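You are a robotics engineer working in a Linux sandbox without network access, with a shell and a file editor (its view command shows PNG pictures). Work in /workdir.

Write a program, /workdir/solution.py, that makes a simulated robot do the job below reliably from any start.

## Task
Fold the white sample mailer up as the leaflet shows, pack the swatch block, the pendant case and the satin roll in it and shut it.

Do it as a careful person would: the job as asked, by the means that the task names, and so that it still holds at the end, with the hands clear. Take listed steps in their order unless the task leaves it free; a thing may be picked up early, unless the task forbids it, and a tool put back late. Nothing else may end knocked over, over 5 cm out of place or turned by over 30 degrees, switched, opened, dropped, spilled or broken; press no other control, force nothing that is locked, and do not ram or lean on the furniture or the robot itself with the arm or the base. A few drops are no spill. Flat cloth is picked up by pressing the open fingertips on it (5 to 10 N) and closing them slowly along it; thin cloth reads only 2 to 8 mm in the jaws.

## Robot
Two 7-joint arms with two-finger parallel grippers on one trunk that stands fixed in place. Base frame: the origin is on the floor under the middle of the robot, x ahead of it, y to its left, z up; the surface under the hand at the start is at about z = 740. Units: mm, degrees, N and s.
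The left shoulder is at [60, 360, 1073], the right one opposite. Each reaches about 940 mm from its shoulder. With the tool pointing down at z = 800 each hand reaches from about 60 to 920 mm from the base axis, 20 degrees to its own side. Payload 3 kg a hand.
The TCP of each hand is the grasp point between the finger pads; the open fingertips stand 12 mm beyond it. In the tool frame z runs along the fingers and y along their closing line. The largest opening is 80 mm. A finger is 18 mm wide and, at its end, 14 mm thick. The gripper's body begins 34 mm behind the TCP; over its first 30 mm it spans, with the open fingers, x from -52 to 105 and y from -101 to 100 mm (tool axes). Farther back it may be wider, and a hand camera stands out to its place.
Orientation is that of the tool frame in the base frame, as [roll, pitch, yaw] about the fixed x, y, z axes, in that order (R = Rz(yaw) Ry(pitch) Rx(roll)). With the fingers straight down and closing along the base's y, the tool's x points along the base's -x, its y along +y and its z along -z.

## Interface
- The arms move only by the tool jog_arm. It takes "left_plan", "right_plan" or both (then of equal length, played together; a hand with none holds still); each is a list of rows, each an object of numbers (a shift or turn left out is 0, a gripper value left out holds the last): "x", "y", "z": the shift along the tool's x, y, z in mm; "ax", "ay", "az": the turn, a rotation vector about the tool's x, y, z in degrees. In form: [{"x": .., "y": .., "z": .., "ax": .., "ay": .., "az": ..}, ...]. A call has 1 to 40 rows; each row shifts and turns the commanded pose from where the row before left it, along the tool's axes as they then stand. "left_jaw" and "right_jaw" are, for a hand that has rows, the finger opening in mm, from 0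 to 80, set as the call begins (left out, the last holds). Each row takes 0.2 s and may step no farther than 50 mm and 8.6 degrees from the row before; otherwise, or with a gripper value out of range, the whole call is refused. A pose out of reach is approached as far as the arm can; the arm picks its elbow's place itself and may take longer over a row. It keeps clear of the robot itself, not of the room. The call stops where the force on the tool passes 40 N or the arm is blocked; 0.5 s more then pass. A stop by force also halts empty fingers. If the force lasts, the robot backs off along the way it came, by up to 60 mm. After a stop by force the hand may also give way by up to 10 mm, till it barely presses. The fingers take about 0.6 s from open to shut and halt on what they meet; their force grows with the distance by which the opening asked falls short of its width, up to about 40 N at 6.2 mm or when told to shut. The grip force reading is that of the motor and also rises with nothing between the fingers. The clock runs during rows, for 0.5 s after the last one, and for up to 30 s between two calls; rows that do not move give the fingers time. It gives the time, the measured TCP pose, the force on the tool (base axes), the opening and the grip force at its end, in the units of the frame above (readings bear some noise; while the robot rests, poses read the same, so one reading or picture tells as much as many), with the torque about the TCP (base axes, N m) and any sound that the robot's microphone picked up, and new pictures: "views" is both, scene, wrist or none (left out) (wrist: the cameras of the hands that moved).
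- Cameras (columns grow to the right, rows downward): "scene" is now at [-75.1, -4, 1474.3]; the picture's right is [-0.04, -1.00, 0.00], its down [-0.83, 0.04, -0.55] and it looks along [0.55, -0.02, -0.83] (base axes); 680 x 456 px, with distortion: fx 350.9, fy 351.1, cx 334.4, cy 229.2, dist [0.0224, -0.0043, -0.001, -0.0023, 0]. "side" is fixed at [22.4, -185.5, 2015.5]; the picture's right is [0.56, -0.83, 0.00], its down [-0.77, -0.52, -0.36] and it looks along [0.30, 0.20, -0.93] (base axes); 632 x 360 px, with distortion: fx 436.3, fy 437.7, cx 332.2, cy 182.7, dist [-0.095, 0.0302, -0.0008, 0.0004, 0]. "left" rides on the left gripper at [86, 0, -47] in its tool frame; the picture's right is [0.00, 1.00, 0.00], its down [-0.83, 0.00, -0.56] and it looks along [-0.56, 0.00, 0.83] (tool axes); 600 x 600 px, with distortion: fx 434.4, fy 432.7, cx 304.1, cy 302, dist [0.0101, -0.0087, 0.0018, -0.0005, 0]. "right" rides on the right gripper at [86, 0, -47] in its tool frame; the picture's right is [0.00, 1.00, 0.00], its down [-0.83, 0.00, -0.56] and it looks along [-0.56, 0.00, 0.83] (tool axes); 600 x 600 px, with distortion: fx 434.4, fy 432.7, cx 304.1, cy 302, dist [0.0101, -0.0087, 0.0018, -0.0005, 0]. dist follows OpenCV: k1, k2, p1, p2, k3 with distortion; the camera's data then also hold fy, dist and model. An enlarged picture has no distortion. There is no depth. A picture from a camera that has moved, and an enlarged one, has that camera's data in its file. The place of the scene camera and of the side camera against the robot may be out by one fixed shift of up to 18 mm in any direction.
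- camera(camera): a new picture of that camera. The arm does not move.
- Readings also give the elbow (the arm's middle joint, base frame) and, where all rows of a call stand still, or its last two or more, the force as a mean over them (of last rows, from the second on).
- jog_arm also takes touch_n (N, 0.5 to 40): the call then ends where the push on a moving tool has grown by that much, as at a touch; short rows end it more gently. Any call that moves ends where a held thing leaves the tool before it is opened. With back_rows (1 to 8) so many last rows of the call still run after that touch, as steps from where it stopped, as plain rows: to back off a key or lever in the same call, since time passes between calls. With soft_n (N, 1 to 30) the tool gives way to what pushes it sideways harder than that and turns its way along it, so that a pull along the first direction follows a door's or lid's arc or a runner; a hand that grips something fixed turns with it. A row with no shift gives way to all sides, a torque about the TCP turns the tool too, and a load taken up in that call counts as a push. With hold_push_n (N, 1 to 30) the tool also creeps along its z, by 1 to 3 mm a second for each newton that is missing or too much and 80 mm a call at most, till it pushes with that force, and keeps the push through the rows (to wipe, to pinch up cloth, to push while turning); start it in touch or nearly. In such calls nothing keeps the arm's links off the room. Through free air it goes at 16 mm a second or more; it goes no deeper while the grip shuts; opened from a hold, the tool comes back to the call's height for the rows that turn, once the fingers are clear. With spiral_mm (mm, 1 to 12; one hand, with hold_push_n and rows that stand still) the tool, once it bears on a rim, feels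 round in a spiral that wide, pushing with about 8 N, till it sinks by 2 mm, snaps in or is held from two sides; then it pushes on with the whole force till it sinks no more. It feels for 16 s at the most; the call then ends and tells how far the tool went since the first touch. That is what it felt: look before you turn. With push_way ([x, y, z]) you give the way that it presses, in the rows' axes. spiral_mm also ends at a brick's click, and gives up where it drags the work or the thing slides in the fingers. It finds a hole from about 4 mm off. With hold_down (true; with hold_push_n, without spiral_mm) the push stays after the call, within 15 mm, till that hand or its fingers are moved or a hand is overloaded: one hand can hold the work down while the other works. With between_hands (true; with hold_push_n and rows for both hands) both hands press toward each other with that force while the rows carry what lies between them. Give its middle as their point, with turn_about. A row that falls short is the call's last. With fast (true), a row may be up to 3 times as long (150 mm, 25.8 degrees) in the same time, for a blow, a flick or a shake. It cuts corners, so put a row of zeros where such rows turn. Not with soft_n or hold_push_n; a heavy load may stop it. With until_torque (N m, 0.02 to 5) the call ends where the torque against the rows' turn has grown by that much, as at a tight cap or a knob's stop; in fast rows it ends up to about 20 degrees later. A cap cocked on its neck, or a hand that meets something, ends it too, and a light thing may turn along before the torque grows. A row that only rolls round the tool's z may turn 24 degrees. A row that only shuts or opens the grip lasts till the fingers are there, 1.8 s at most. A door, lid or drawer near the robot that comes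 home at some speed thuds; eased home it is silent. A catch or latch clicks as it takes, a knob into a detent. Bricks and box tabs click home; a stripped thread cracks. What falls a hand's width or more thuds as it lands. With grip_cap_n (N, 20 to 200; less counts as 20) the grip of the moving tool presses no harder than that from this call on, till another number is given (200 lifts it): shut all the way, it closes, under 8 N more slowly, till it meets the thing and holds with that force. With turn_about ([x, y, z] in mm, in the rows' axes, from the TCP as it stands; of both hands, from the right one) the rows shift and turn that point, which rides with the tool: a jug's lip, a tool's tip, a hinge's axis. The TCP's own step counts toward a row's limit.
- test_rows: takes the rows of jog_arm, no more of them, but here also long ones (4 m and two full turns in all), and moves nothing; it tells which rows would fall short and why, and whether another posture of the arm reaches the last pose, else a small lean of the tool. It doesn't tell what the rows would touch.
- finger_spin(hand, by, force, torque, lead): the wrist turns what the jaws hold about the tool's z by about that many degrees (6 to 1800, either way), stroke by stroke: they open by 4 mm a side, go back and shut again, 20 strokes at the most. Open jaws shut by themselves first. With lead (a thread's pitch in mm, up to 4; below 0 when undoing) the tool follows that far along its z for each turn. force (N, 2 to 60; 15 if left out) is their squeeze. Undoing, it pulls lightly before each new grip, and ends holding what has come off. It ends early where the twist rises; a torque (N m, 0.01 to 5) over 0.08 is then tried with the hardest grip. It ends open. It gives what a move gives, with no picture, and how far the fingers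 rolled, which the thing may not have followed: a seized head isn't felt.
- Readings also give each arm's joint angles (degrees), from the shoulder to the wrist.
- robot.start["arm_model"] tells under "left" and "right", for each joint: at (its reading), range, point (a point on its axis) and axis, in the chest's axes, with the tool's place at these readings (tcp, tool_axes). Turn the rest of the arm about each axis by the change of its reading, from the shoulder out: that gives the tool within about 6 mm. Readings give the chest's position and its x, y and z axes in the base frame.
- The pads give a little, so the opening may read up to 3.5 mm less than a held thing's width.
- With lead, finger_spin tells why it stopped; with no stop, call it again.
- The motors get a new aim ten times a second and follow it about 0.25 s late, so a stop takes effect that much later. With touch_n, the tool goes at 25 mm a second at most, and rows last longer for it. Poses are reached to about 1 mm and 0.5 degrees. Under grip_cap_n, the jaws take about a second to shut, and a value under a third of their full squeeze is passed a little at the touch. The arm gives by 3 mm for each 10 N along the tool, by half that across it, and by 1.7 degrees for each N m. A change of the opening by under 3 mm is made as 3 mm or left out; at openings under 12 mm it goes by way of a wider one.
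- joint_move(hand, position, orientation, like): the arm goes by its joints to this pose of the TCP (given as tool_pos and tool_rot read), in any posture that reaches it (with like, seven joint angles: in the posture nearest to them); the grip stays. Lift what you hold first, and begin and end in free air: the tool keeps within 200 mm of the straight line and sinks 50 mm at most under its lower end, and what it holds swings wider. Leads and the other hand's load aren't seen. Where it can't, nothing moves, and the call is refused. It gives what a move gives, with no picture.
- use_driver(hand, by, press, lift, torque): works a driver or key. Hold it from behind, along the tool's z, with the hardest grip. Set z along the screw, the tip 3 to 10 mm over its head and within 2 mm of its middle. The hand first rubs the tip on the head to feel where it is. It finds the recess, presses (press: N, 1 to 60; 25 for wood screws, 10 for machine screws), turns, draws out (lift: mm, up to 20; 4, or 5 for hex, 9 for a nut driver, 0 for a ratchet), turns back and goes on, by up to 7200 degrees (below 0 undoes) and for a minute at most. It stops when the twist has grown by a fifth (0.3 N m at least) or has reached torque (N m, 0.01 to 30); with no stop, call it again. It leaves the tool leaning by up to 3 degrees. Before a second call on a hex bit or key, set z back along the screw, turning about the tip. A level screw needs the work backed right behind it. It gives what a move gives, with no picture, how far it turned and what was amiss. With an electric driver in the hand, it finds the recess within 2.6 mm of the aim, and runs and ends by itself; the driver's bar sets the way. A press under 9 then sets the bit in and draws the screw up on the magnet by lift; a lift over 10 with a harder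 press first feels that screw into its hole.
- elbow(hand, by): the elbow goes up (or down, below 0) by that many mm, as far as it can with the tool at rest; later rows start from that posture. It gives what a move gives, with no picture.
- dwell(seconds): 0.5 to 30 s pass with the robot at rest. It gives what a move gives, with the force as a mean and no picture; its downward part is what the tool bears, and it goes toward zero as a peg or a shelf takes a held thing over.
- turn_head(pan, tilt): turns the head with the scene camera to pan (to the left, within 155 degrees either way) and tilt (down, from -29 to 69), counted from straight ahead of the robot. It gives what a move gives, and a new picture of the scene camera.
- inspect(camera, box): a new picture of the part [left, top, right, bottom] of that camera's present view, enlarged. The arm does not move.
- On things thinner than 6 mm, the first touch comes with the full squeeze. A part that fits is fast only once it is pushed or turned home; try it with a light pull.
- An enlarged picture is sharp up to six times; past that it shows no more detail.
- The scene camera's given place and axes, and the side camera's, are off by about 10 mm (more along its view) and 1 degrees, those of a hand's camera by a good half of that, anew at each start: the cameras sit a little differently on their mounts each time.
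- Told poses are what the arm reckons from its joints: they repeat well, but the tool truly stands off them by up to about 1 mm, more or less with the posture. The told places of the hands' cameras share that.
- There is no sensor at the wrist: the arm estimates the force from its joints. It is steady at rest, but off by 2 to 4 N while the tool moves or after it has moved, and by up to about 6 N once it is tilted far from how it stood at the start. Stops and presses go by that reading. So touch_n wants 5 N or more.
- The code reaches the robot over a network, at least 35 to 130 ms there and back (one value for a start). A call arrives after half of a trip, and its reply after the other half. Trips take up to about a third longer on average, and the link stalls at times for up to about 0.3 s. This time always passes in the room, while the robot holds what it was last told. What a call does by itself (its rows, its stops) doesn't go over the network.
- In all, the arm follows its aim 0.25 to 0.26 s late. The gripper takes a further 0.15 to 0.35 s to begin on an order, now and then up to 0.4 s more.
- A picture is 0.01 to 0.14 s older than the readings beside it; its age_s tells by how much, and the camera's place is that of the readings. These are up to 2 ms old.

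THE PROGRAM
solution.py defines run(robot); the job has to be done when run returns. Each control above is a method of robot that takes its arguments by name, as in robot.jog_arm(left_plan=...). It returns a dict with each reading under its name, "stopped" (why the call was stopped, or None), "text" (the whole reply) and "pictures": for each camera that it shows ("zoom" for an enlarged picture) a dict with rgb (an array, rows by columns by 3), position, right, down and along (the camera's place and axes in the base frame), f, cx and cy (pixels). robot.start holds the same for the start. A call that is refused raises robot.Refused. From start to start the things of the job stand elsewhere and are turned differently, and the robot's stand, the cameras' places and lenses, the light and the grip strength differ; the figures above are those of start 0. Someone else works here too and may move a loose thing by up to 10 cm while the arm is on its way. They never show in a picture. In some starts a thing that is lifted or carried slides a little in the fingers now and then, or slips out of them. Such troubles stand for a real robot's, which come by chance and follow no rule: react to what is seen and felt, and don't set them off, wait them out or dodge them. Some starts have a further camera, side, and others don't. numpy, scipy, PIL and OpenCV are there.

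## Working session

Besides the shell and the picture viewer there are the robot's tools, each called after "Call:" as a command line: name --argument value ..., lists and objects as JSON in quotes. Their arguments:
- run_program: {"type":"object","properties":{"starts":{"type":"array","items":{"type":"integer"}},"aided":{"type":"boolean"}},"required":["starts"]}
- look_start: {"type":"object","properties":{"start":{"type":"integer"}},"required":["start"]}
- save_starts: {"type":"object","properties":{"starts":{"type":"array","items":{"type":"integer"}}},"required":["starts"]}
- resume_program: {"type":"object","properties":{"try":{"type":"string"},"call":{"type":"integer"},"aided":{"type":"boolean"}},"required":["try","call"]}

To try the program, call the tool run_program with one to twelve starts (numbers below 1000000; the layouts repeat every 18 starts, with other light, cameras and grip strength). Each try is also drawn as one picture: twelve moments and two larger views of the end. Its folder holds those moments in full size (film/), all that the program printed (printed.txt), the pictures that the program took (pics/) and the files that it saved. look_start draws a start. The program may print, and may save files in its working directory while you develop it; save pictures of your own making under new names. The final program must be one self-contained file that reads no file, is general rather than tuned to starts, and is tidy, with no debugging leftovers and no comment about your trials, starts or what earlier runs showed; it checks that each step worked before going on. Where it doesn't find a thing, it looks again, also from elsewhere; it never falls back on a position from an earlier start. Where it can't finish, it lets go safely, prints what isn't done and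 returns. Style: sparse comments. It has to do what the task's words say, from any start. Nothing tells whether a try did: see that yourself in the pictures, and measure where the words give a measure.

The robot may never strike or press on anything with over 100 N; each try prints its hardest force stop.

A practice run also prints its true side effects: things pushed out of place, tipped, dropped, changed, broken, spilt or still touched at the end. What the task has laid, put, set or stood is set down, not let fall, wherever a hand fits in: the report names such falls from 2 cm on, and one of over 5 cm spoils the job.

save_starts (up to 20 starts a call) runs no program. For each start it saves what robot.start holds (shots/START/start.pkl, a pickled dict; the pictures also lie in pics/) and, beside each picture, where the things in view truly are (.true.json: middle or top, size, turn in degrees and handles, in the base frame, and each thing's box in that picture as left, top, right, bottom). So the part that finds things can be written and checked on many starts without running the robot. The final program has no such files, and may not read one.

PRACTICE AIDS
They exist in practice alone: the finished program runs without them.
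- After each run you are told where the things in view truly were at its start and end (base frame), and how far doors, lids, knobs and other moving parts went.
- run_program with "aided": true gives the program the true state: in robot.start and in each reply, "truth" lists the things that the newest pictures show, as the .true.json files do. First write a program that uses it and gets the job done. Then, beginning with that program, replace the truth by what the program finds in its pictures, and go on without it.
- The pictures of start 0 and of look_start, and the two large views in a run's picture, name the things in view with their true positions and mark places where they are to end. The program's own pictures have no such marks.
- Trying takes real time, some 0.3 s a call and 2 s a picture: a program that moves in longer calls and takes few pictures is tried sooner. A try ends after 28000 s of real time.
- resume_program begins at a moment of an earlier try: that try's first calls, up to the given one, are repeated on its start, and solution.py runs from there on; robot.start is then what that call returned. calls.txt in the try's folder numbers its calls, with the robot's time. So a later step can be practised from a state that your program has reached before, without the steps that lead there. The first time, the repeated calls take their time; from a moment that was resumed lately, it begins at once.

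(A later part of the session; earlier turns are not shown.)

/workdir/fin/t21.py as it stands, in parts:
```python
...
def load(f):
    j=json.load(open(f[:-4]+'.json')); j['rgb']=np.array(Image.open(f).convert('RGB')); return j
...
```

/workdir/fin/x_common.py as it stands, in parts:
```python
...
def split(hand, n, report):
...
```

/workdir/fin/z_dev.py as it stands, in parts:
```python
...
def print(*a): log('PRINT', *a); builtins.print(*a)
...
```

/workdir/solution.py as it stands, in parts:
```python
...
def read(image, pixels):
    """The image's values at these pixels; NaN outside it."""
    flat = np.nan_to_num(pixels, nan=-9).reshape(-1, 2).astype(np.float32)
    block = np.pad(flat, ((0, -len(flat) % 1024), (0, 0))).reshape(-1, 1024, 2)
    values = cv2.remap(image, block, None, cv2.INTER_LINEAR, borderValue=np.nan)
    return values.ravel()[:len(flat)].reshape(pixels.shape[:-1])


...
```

View /workdir/runs/156_start91/sheet.png

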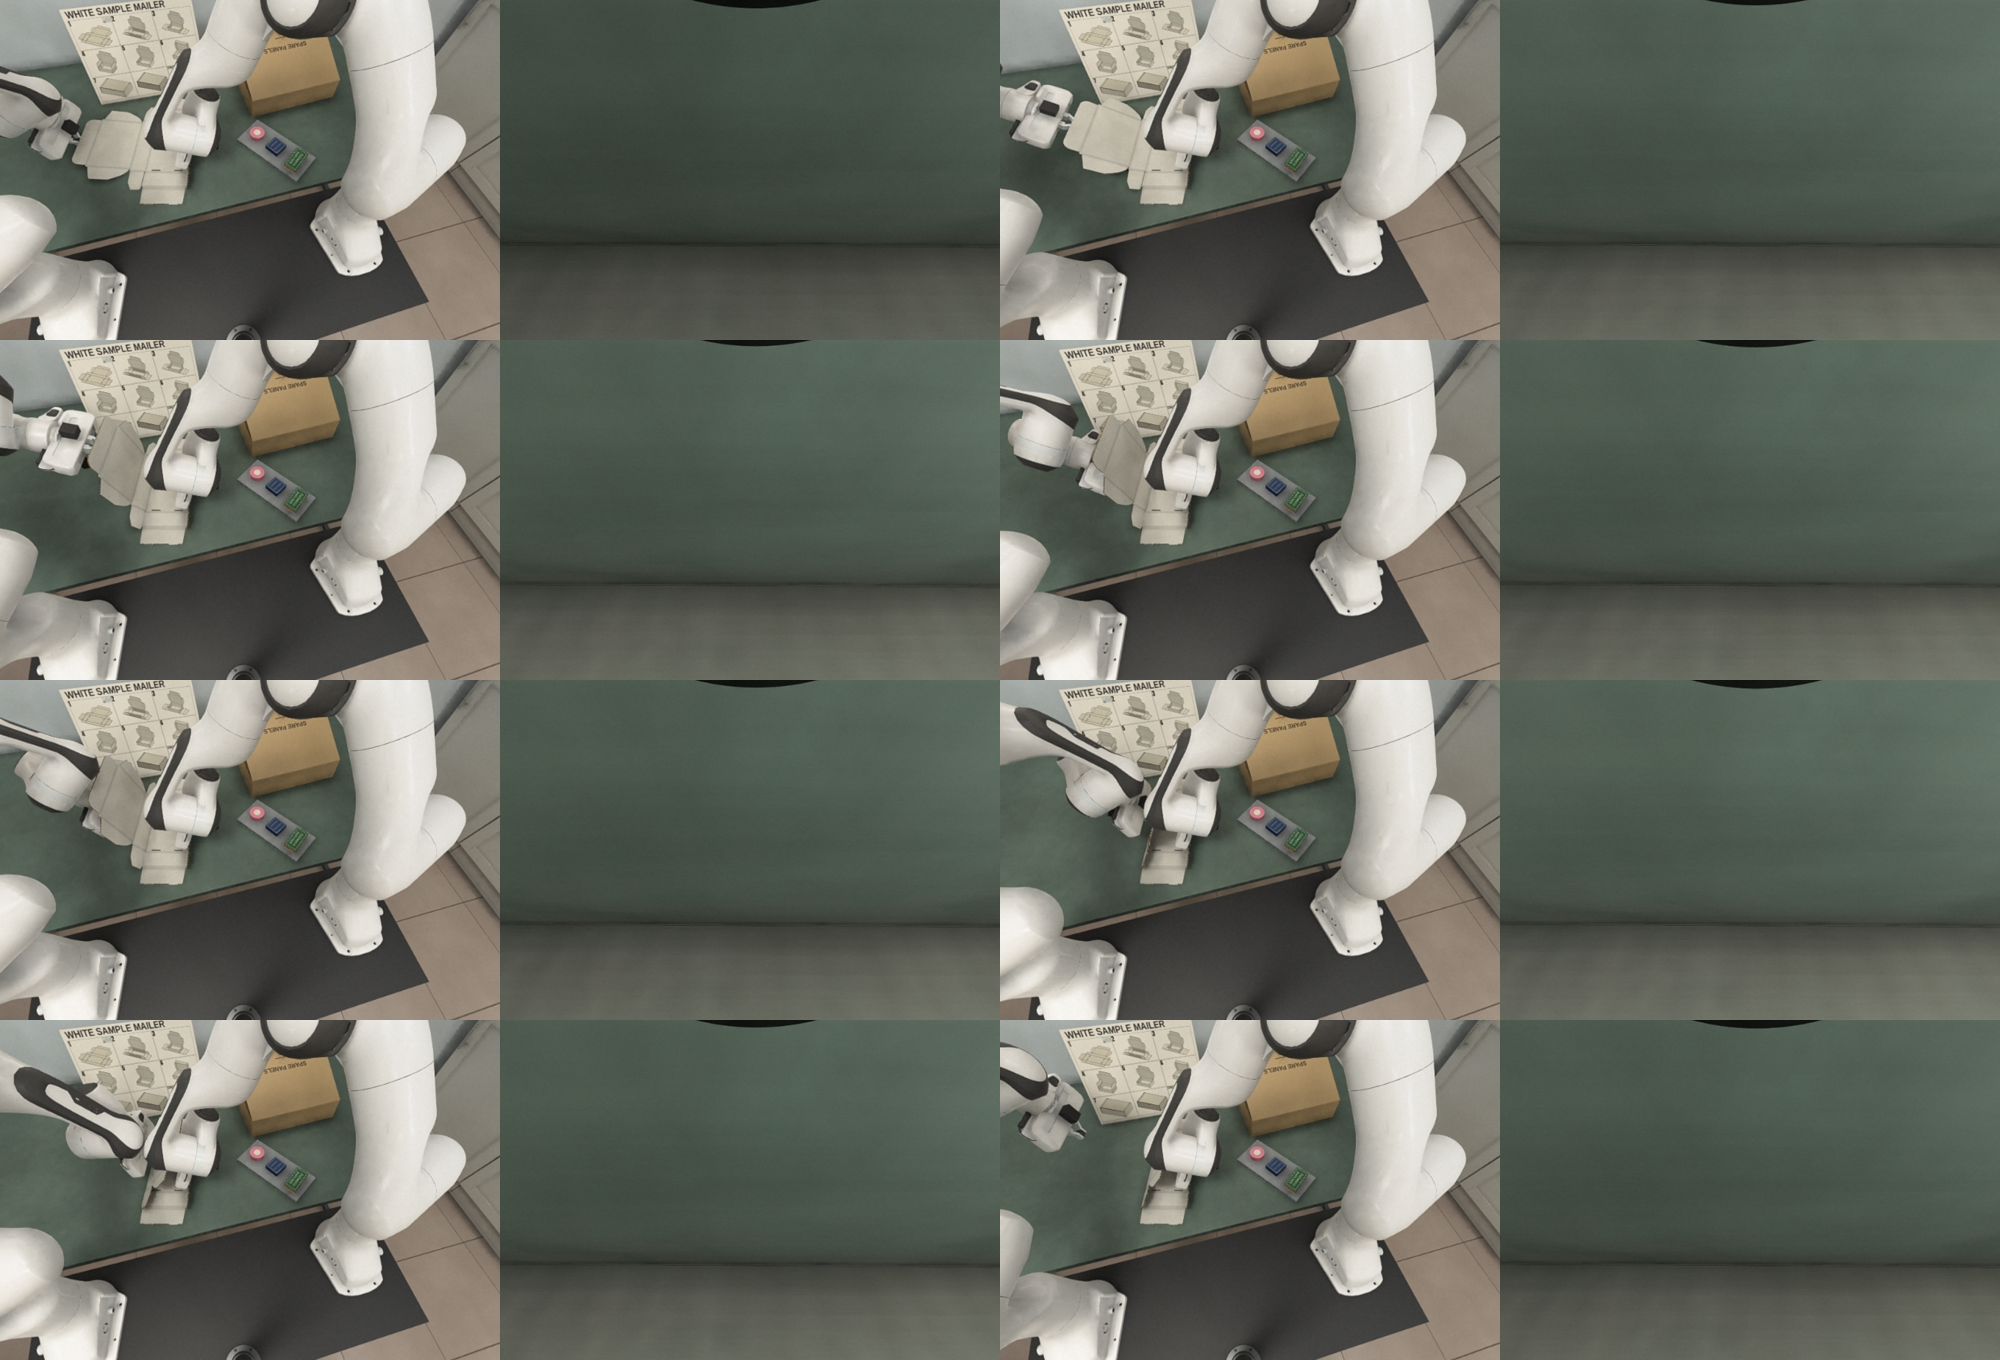

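```bash
cd /workdir/runs; awk '$1>=352 && $1<=420' 155_start75/log.txt | cut -c1-170; echo; awk '$1>=328 && $1<=372' 155_start80/log.txt | cut -c1-170; python3 - <<'E'
import pickle,glob
for d,n in (('155_start75','satin roll'),('155_start80','pendant case')):
    for f in sorted(glob.glob(f'/workdir/runs/{d}/3*_*.pkl')+glob.glob(f'/workdir/runs/{d}/40*_*.pkl')):
        p=pickle.load(open(f,'rb')); t=p['truth'].get(n); print(d,f.split('/')[-1],t['n'],t['centre'])
E
```

```text
353 FIT left q0.76 [458. 200.] -105 mv [-0. -0.] err [-0.7 -0.9] -0.2 lid -18/-18 Lt 89/93
353 SPOT swatch [471. 241.] top 765  box [-43.   2.] err [-1.  -0.1] 4 a -0
353 SPOT pendan [421. 167.] top 764  box [ 41. -27.] err [0.2 1.3] 3 a -0
354 > carry 200 -105
354 > pack satin roll
355 GRIP satin  right 165 12 0 68 0 room 8.0
361 > pick
367 STOP stopped in row 5 (right hand): the held thing left the tool; the commanded pose is now the
367 PRINT Backing out: stopped in row 5 (right hand): the held thing left the tool; the commanded pose is now the measured one
373 FIT left q0.72 [458. 200.] -105 mv [0. 0.] err [-0.7 -0.8] -0.2 lid -18/-18 Lt 89/93
373 SPOT swatch [471. 241.] top 765  box [-43.   2.] err [-0.9 -0.2] 4 a -0
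373 SPOT pendan [421. 167.] top 764  box [ 41. -27.] err [0.2 1.2] 3 a -0
374 > carry 200 -105
374 > pack satin roll
375 GRIP satin  right 165 12 0 68 0 room 8.0
381 > pick
385 PRINT Backing out: the satin roll is not between the fingers
390 FIT left q0.77 [458. 200.] -105 mv [ 0. -0.] err [-0.6 -0.9] -0.1 lid -18/-18 Lt 89/93
390 SPOT swatch [471. 241.] top 764  box [-43.   2.] err [-1.  -0.2] 3 a -0
390 SPOT pendan [421. 167.] top 764  box [ 41. -27.] err [0.2 1.2] 3 a -0
391 > carry 200 -105
391 > pack satin roll
392 GRIP satin  right 165 12 0 68 0 room 8.0
398 > pick
406 > set_down
408 DOWN [42.1 32.4 13.6] 50.5
414 FIT left q0.73 [458. 200.] -105 mv [ 0. -0.] err [-0.6 -1.1] -0.2 lid -18/-18 Lt 89/93
414 SPOT swatch [471. 241.] top 764  box [-43.   2.] err [-1.1 -0.2] 3 a -0
414 SPOT pendan [421. 167.] top 765  box [ 41. -27.] err [0.  1.4] 4 a -0
414 SPOT satin  [478. 152.] top 766  box [41. 32.] err [-1.6  1.9] 5 a -0
415 > bend_wings
415 > carry 200 -105
415 > hold_lid right

328 FIT left q0.69 [461. 230.] -105 mv [-0. -0.] err [0.6 0.5] -0.3 lid -17/-18 Lt 89/93
328 SPOT swatch [476. 270.] top 764  box [-43.   4.] err [ 0.3 -0.7] 3 a -0
329 > carry 230 -105
329 > pack pendant case
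330 GRIP pendan right 184 0 0 68 0 room 8.0
336 > pick
340 PRINT Backing out: the pendant case is not between the fingers
345 FIT left q0.71 [461. 230.] -105 mv [ 0. -0.] err [0.9 0.3] -0.2 lid -17/-18 Lt 89/93
345 SPOT swatch [476. 270.] top 764  box [-43.   4.] err [-0.  -0.8] 3 a -0
346 > carry 230 -105
346 > pack pendant case
347 GRIP pendan right 183 0 0 68 0 room 8.0
353 > pick
361 > set_down
363 DOWN [ 41.7 -25.9   9.3] 50.4
369 FIT left q0.70 [461. 230.] -105 mv [-0.  0.] err [0.8 0.4] -0.2 lid -17/-18 Lt 89/93
369 SPOT swatch [476. 270.] top 764  box [-43.   4.] err [ 0.1 -0.8] 3 a -0
369 SPOT pendan [426. 197.] top 764  box [ 41. -25.] err [ 1.1 -0.3] 3 a -0
370 > carry 230 -105
370 > pack satin roll
371 GRIP satin  right 105 12 0 68 0 room 8.0
155_start75 305_fit.pkl 305 [523.0, -329.0, 758.0]
155_start75 311_spot.pkl 311 [523.0, -329.0, 758.0]
155_start75 313_spot.pkl 313 [523.0, -329.0, 758.0]
155_start75 320_confirm.pkl 320 [523.0, -329.0, 758.0]
155_start75 329_fit.pkl 329 [523.0, -329.0, 758.0]
155_start75 329_spot.pkl 329 [523.0, -329.0, 758.0]
155_start75 344_confirm.pkl 344 [523.0, -329.0, 758.0]
155_start75 353_fit.pkl 353 [523.0, -329.0, 758.0]
155_start75 353_spot.pkl 353 [523.0, -329.0, 758.0]
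155_start75 373_fit.pkl 373 [508.0, -312.0, 758.0]
155_start75 373_spot.pkl 373 [508.0, -312.0, 758.0]
155_start75 390_fit.pkl 390 [496.0, -239.0, 758.0]
155_start75 390_spot.pkl 390 [496.0, -239.0, 758.0]
155_start75 405_confirm.pkl 405 [329.0, -108.0, 783.0]
155_start80 304_fit.pkl 304 [399.0, -208.0, 758.0]
155_start80 310_spot.pkl 310 [399.0, -208.0, 758.0]
155_start80 312_spot.pkl 312 [399.0, -208.0, 758.0]
155_start80 319_confirm.pkl 319 [399.0, -208.0, 758.0]
155_start80 328_fit.pkl 328 [399.0, -208.0, 758.0]
155_start80 328_spot.pkl 328 [399.0, -208.0, 758.0]
155_start80 345_fit.pkl 345 [476.0, -176.0, 758.0]
155_start80 345_spot.pkl 345 [476.0, -176.0, 758.0]
155_start80 360_confirm.pkl 360 [331.0, -76.0, 785.0]
155_start80 369_fit.pkl 369 [425.0, 197.0, 752.0]
155_start80 369_spot.pkl 369 [425.0, 197.0, 752.0]
155_start80 384_confirm.pkl 384 [425.0, 197.0, 752.0]
155_start80 393_fit.pkl 393 [426.0, 197.0, 752.0]
155_start80 393_spot.pkl 393 [426.0, 197.0, 752.0]
```

```bash
cd /workdir/fin; ./mk final; cd /workdir; wc -l solution.py; python3 -m pyflakes solution.py 2>&1 | head; grep -n "#" solution.py | grep -v "# ----"; grep -nE "open\(|truth|pickle|log\(|time\." solution.py; grep -n "print(" solution.py; python3 - <<'E'
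import ast,re
s=open('/workdir/solution.py').read(); t=ast.parse(s)
names=[n.name for n in ast.walk(t) if isinstance(n,(ast.FunctionDef,ast.ClassDef))]+[x.id for n in t.body if isinstance(n,ast.Assign) for x in ast.walk(n) if isinstance(x,ast.Name) and isinstance(x.ctx,ast.Store)]
print('unused:',[n for n in set(names) if len(re.findall(r'\b'+n+r'\b',s))<2])
E
tail -c 200 solution.py | cat -A | tail -3
```

```text
2057 solution.py
python3.13: No module named pyflakes
996:                # An overload of either hand ends a hold.
1059:        # The table may end close by, so its height is felt on the card.
1063:        # A first lift, by friction, leaves the wall high enough for the finger to get under it.
1108:        # A first lift leaves the lid off the table, so that the fingers can get under it.
1211:    # Closing the fingers draws the walls upright. Past upright, they would be in the way of the side.
1241:    # A first lift leaves the edge off the table, so that it is met higher up on the finger.
1550:            # The hand turns the way round that its wrist allows.
1656:    # Looking
1743:    # Folding
1774:            # While it lies flat, the blank is first drawn away from the samples, to have room to turn.
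1910:    # Packing
2002:    # Shutting
2036:            # An open box has the same rim as a shut one, but its samples show.
2042:        # The right wrist cannot lean far enough to pin a box that is turned further.
420:        colours = np.log(np.column_stack([read(self.masked(blurred[..., k]), pixels) for k in range(3)]) + 1)
434:        return np.moveaxis(np.log(cv2.GaussianBlur(self.rgb, (0, 0), blur) + 5), -1, 0)
712:        error = np.abs(np.log(vec(max(a, b), min(a, b)) / sample.size + 1e-3)).sum()
1625:            print('Backing out:', trouble)
1648:                print('While letting go:', trouble)
1654:                print('While parking:', trouble)
2055:            print(f'Stopped: {trouble}. Not done: ' + '; '.join(name for name, _ in steps[index:]) + '.')
2057:    print('The mailer is folded, packed and shut.')
unused: ['run']
            print(f'Stopped: {trouble}. Not done: ' + '; '.join(name for name, _ in steps[index:]) + '.')$
            return$
    print('The mailer is folded, packed and shut.')$
```

```bash
cd /workdir/fin; sed -n 76,300p a_geom.py
```

```text
    lean = math.hypot(lean_u, lean_v)
    return turn((-lean_v, lean_u, 0), lean) @ R if lean > 1e-6 else R


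def leaning(heading, lean):
    """Fingers down, the hand leaning toward its camera."""
    return down(heading, lean * cos(heading), lean * sin(heading))


def mirrored(side, heading, lean_out=0, lean_v=0):
    """Like down for the right side of the mailer, and its mirror image for the left."""
    return down(heading if side > 0 else 180 - heading, side * lean_out, lean_v)


def raised(pose, by):
    return pose[0] + by * W, pose[1]


class Frame:
    """A level frame on the table."""

    def __init__(self, centre, yaw):
        self.centre = vec(centre[0], centre[1], TABLE)
        self.yaw = yaw
        self.R = turn(W, yaw)

    def point(self, p):
        return self.centre + np.asarray(p, float) @ self.R.T

    def local(self, p):
        return (np.asarray(p, float) - self.centre) @ self.R

    def pose(self, p, R, tool_point=TIP):
        """The hand's pose that brings the tool point to p, with orientation R in this frame."""
        R = self.R @ R
        return self.point(p) - R @ np.asarray(tool_point, float), R

    def poser(self, R, tool_point=TIP):
        return lambda u, v, w: self.pose((u, v, w), R, tool_point)

    def bearing(self, p):
        u, v, _ = self.local(p)
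        return math.degrees(math.atan2(v, u))


# ---------------------------------------------------------------- the mailer's shape

def rectangle(u0, u1, v0, v1):
    return [(u0, v0), (u1, v0), (u1, v1), (u0, v1)]


def die_cut():
    """Name -> (parent, point on the crease, crease axis, outline) in the flat blank."""
    ear = [(104.7, 73.6), (167, 73.7), (171.3, 78), (171.3, 106), (146, 118.5), (104.7, 122)]
    wing = [(97.3, 257), (140.5, 241.5), (140.5, 185.5), (133, 168), (125, 153), (118, 141), (111, 133),
            (103, 128), (97.3, 127)]
    tuck = [(92, 263.5), (92, 290), (89.5, 300), (82, 307.5), (72, 310)]
    tuck += [(-u, v) for u, v in tuck[::-1]]
    panels = {
        'base': (None, (0, 0), U, rectangle(-108, 108, -71.5, 71.5)),
        'front': ('base', (0, -71.5), -U, rectangle(-104.7, 104.7, -123.5, -71.5)),
        'back': ('base', (0, 71.5), U, rectangle(-104.7, 104.7, 71.5, 124.3)),
        'lid': ('back', (0, 124.3), U, rectangle(-97.3, 97.3, 124.3, 263.5)),
        'tuck': ('lid', (0, 263.5), U, tuck),
    }
    for side, s in SIDE.items():
        for name, parent, u, outline in (
                ('front ear', 'front', 104.7, np.multiply(ear, (1, -1))),
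                ('back ear', 'back', 104.7, ear),
                ('wing', 'lid', 97.3, wing),
                ('outer', 'base', 108, rectangle(108, 161, -72.7, 72.7)),
                ('roof', side + ' outer', 161, rectangle(161, 168, -69, 69)),
                ('inner', side + ' roof', 168, [(168, -68.6), (218, -65.6), (218, 65.6), (168, 68.6)])):
            panels[side + ' ' + name] = (parent, (s * u, 0), -s * V, np.multiply(outline, (s, 1)))
    return panels


PANELS = die_cut()
NAMES = list(PANELS)
EARS = {side: [side + ' back ear', side + ' front ear'] for side in HANDS}
WALLS = {side: [f'{side} {part}' for part in ('outer', 'roof', 'inner')] for side in HANDS}
WINGS = ['left wing', 'right wing']


def flat_map():
    """Which panel lies at each half millimetre of the flat blank."""
    image = np.full((1000, 1000), 255, np.uint8)
    for i, name in enumerate(NAMES):
        corners = (np.array(PANELS[name][3], float) + (250, 150)) * 2 * 8
        cv2.fillPoly(image, [corners.round().astype(np.int32)], i, shift=3)
    return image


FLAT_MAP = flat_map()


def panel_at(uv):
    cells = np.clip(np.nan_to_num((uv + (250, 150)) * 2 + .5), 0, 999).astype(int)
    return FLAT_MAP[cells[..., 1], cells[..., 0]]


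def along_outline(outline, spacing, margin):
    """Points along a polygon, with their outward normals."""
    corners = np.array(outline, float)
    following = np.roll(corners, -1, 0)
    sense = np.sign((corners[:, 0] * following[:, 1] - corners[:, 1] * following[:, 0]).sum())
    points, normals = [], []
    for a, b in zip(corners, following):
        length, d = np.linalg.norm(b - a), unit(b - a)
        if length > 2 * margin:
            for t in np.linspace(margin, length - margin, int(length / spacing) + 2):
                points.append(a + t * d)
                normals.append(sense * vec(d[1], -d[0]))
    return np.array(points), np.array(normals)


def edge_samples():
    """Points on the panels' edges: place, outward normal, panel, and whether cut or a slot's rim."""
    rows = []
    for i, name in enumerate(NAMES):
        joined = [j for j, other in enumerate(NAMES) if other == PANELS[name][0] or PANELS[other][0] == name]
        for (u, v), normal in zip(*along_outline(PANELS[name][3], 6, 3)):
            notch = name == 'front' and abs(u) < 14 and v < -120
            tab = abs(u) > 217 and 20 < abs(v) < 56
            if not notch and not tab:
                rows.append((u, v, *normal, i, panel_at(vec(u, v) + 2 * normal) not in joined, False))
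    for s in (-1, 1):
        for v in (-48, -41, -34, -27, 27, 34, 41, 48):
            rows += [(s * 98.7, v, s, 0, 0, True, True), (s * 103.3, v, -s, 0, 0, True, True)]
    rows = np.array(rows, float)
    flat = np.zeros((len(rows), 1))
    return (np.hstack([rows[:, :2], flat + 1.5]), np.hstack([rows[:, 2:4], flat]),
            rows[:, 4].astype(int), rows[:, 5] > 0, rows[:, 6] > 0)


EDGE_POINT, EDGE_NORMAL, EDGE_PANEL, EDGE_CUT, EDGE_SLOT = edge_samples()


class Mailer(Frame):
    """The mailer's place on the table and the angle of each crease."""

    def __init__(self, centre, yaw, folds=None):
        super().__init__(centre, yaw)
        self.folds = dict.fromkeys(NAMES, 0.0) | (folds or {})

    def moved(self, centre, yaw):
        return Mailer(centre, yaw, self.folds)

    def folded(self, folds):
        return Mailer(self.centre, self.yaw, self.folds | folds)

    def panels(self):
        """Rotation and shift that carry each panel from the flat blank into the base frame."""
        places = {None: (self.R, self.centre)}
        for name, (parent, crease, axis, _) in PANELS.items():
            R, t = places[parent]
            fold, crease = turn(axis, self.folds[name]), vec(*crease, 1.5)
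            places[name] = R @ fold, R @ (crease - fold @ crease) + t
        return np.array([places[n][0] for n in NAMES]), np.array([places[n][1] for n in NAMES])

    def place(self, panel, points):
        R, t = self.panels()
        return np.einsum('nij,nj->ni', R[panel], points) + t[panel]

    def first_hit(self, eye, points, own):
        """How far along the way from the eye to each point a panel other than its own is met."""
        rays, nearest = points - eye, np.full(len(points), np.inf)
        for i, (R, t) in enumerate(zip(*self.panels())):
            start, way = (eye - t) @ R, rays @ R
            part = (1.5 - start[2]) / np.where(np.abs(way[:, 2]) < 1e-9, 1e-9, way[:, 2])
            hit = (panel_at(start[:2] + part[:, None] * way[:, :2]) == i) & (own != i) & (part > 0)
            nearest = np.where(hit, np.minimum(nearest, part), nearest)
        return nearest


def carried_by(name):
    """Indices of a panel and of all that hang on it."""
    found = [name]
    for other in NAMES:
        if PANELS[other][0] in found:
            found.append(other)
    return [NAMES.index(n) for n in found]


def panels_without(creases):
    return sorted(set(range(len(NAMES))).difference(*map(carried_by, creases)))
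```

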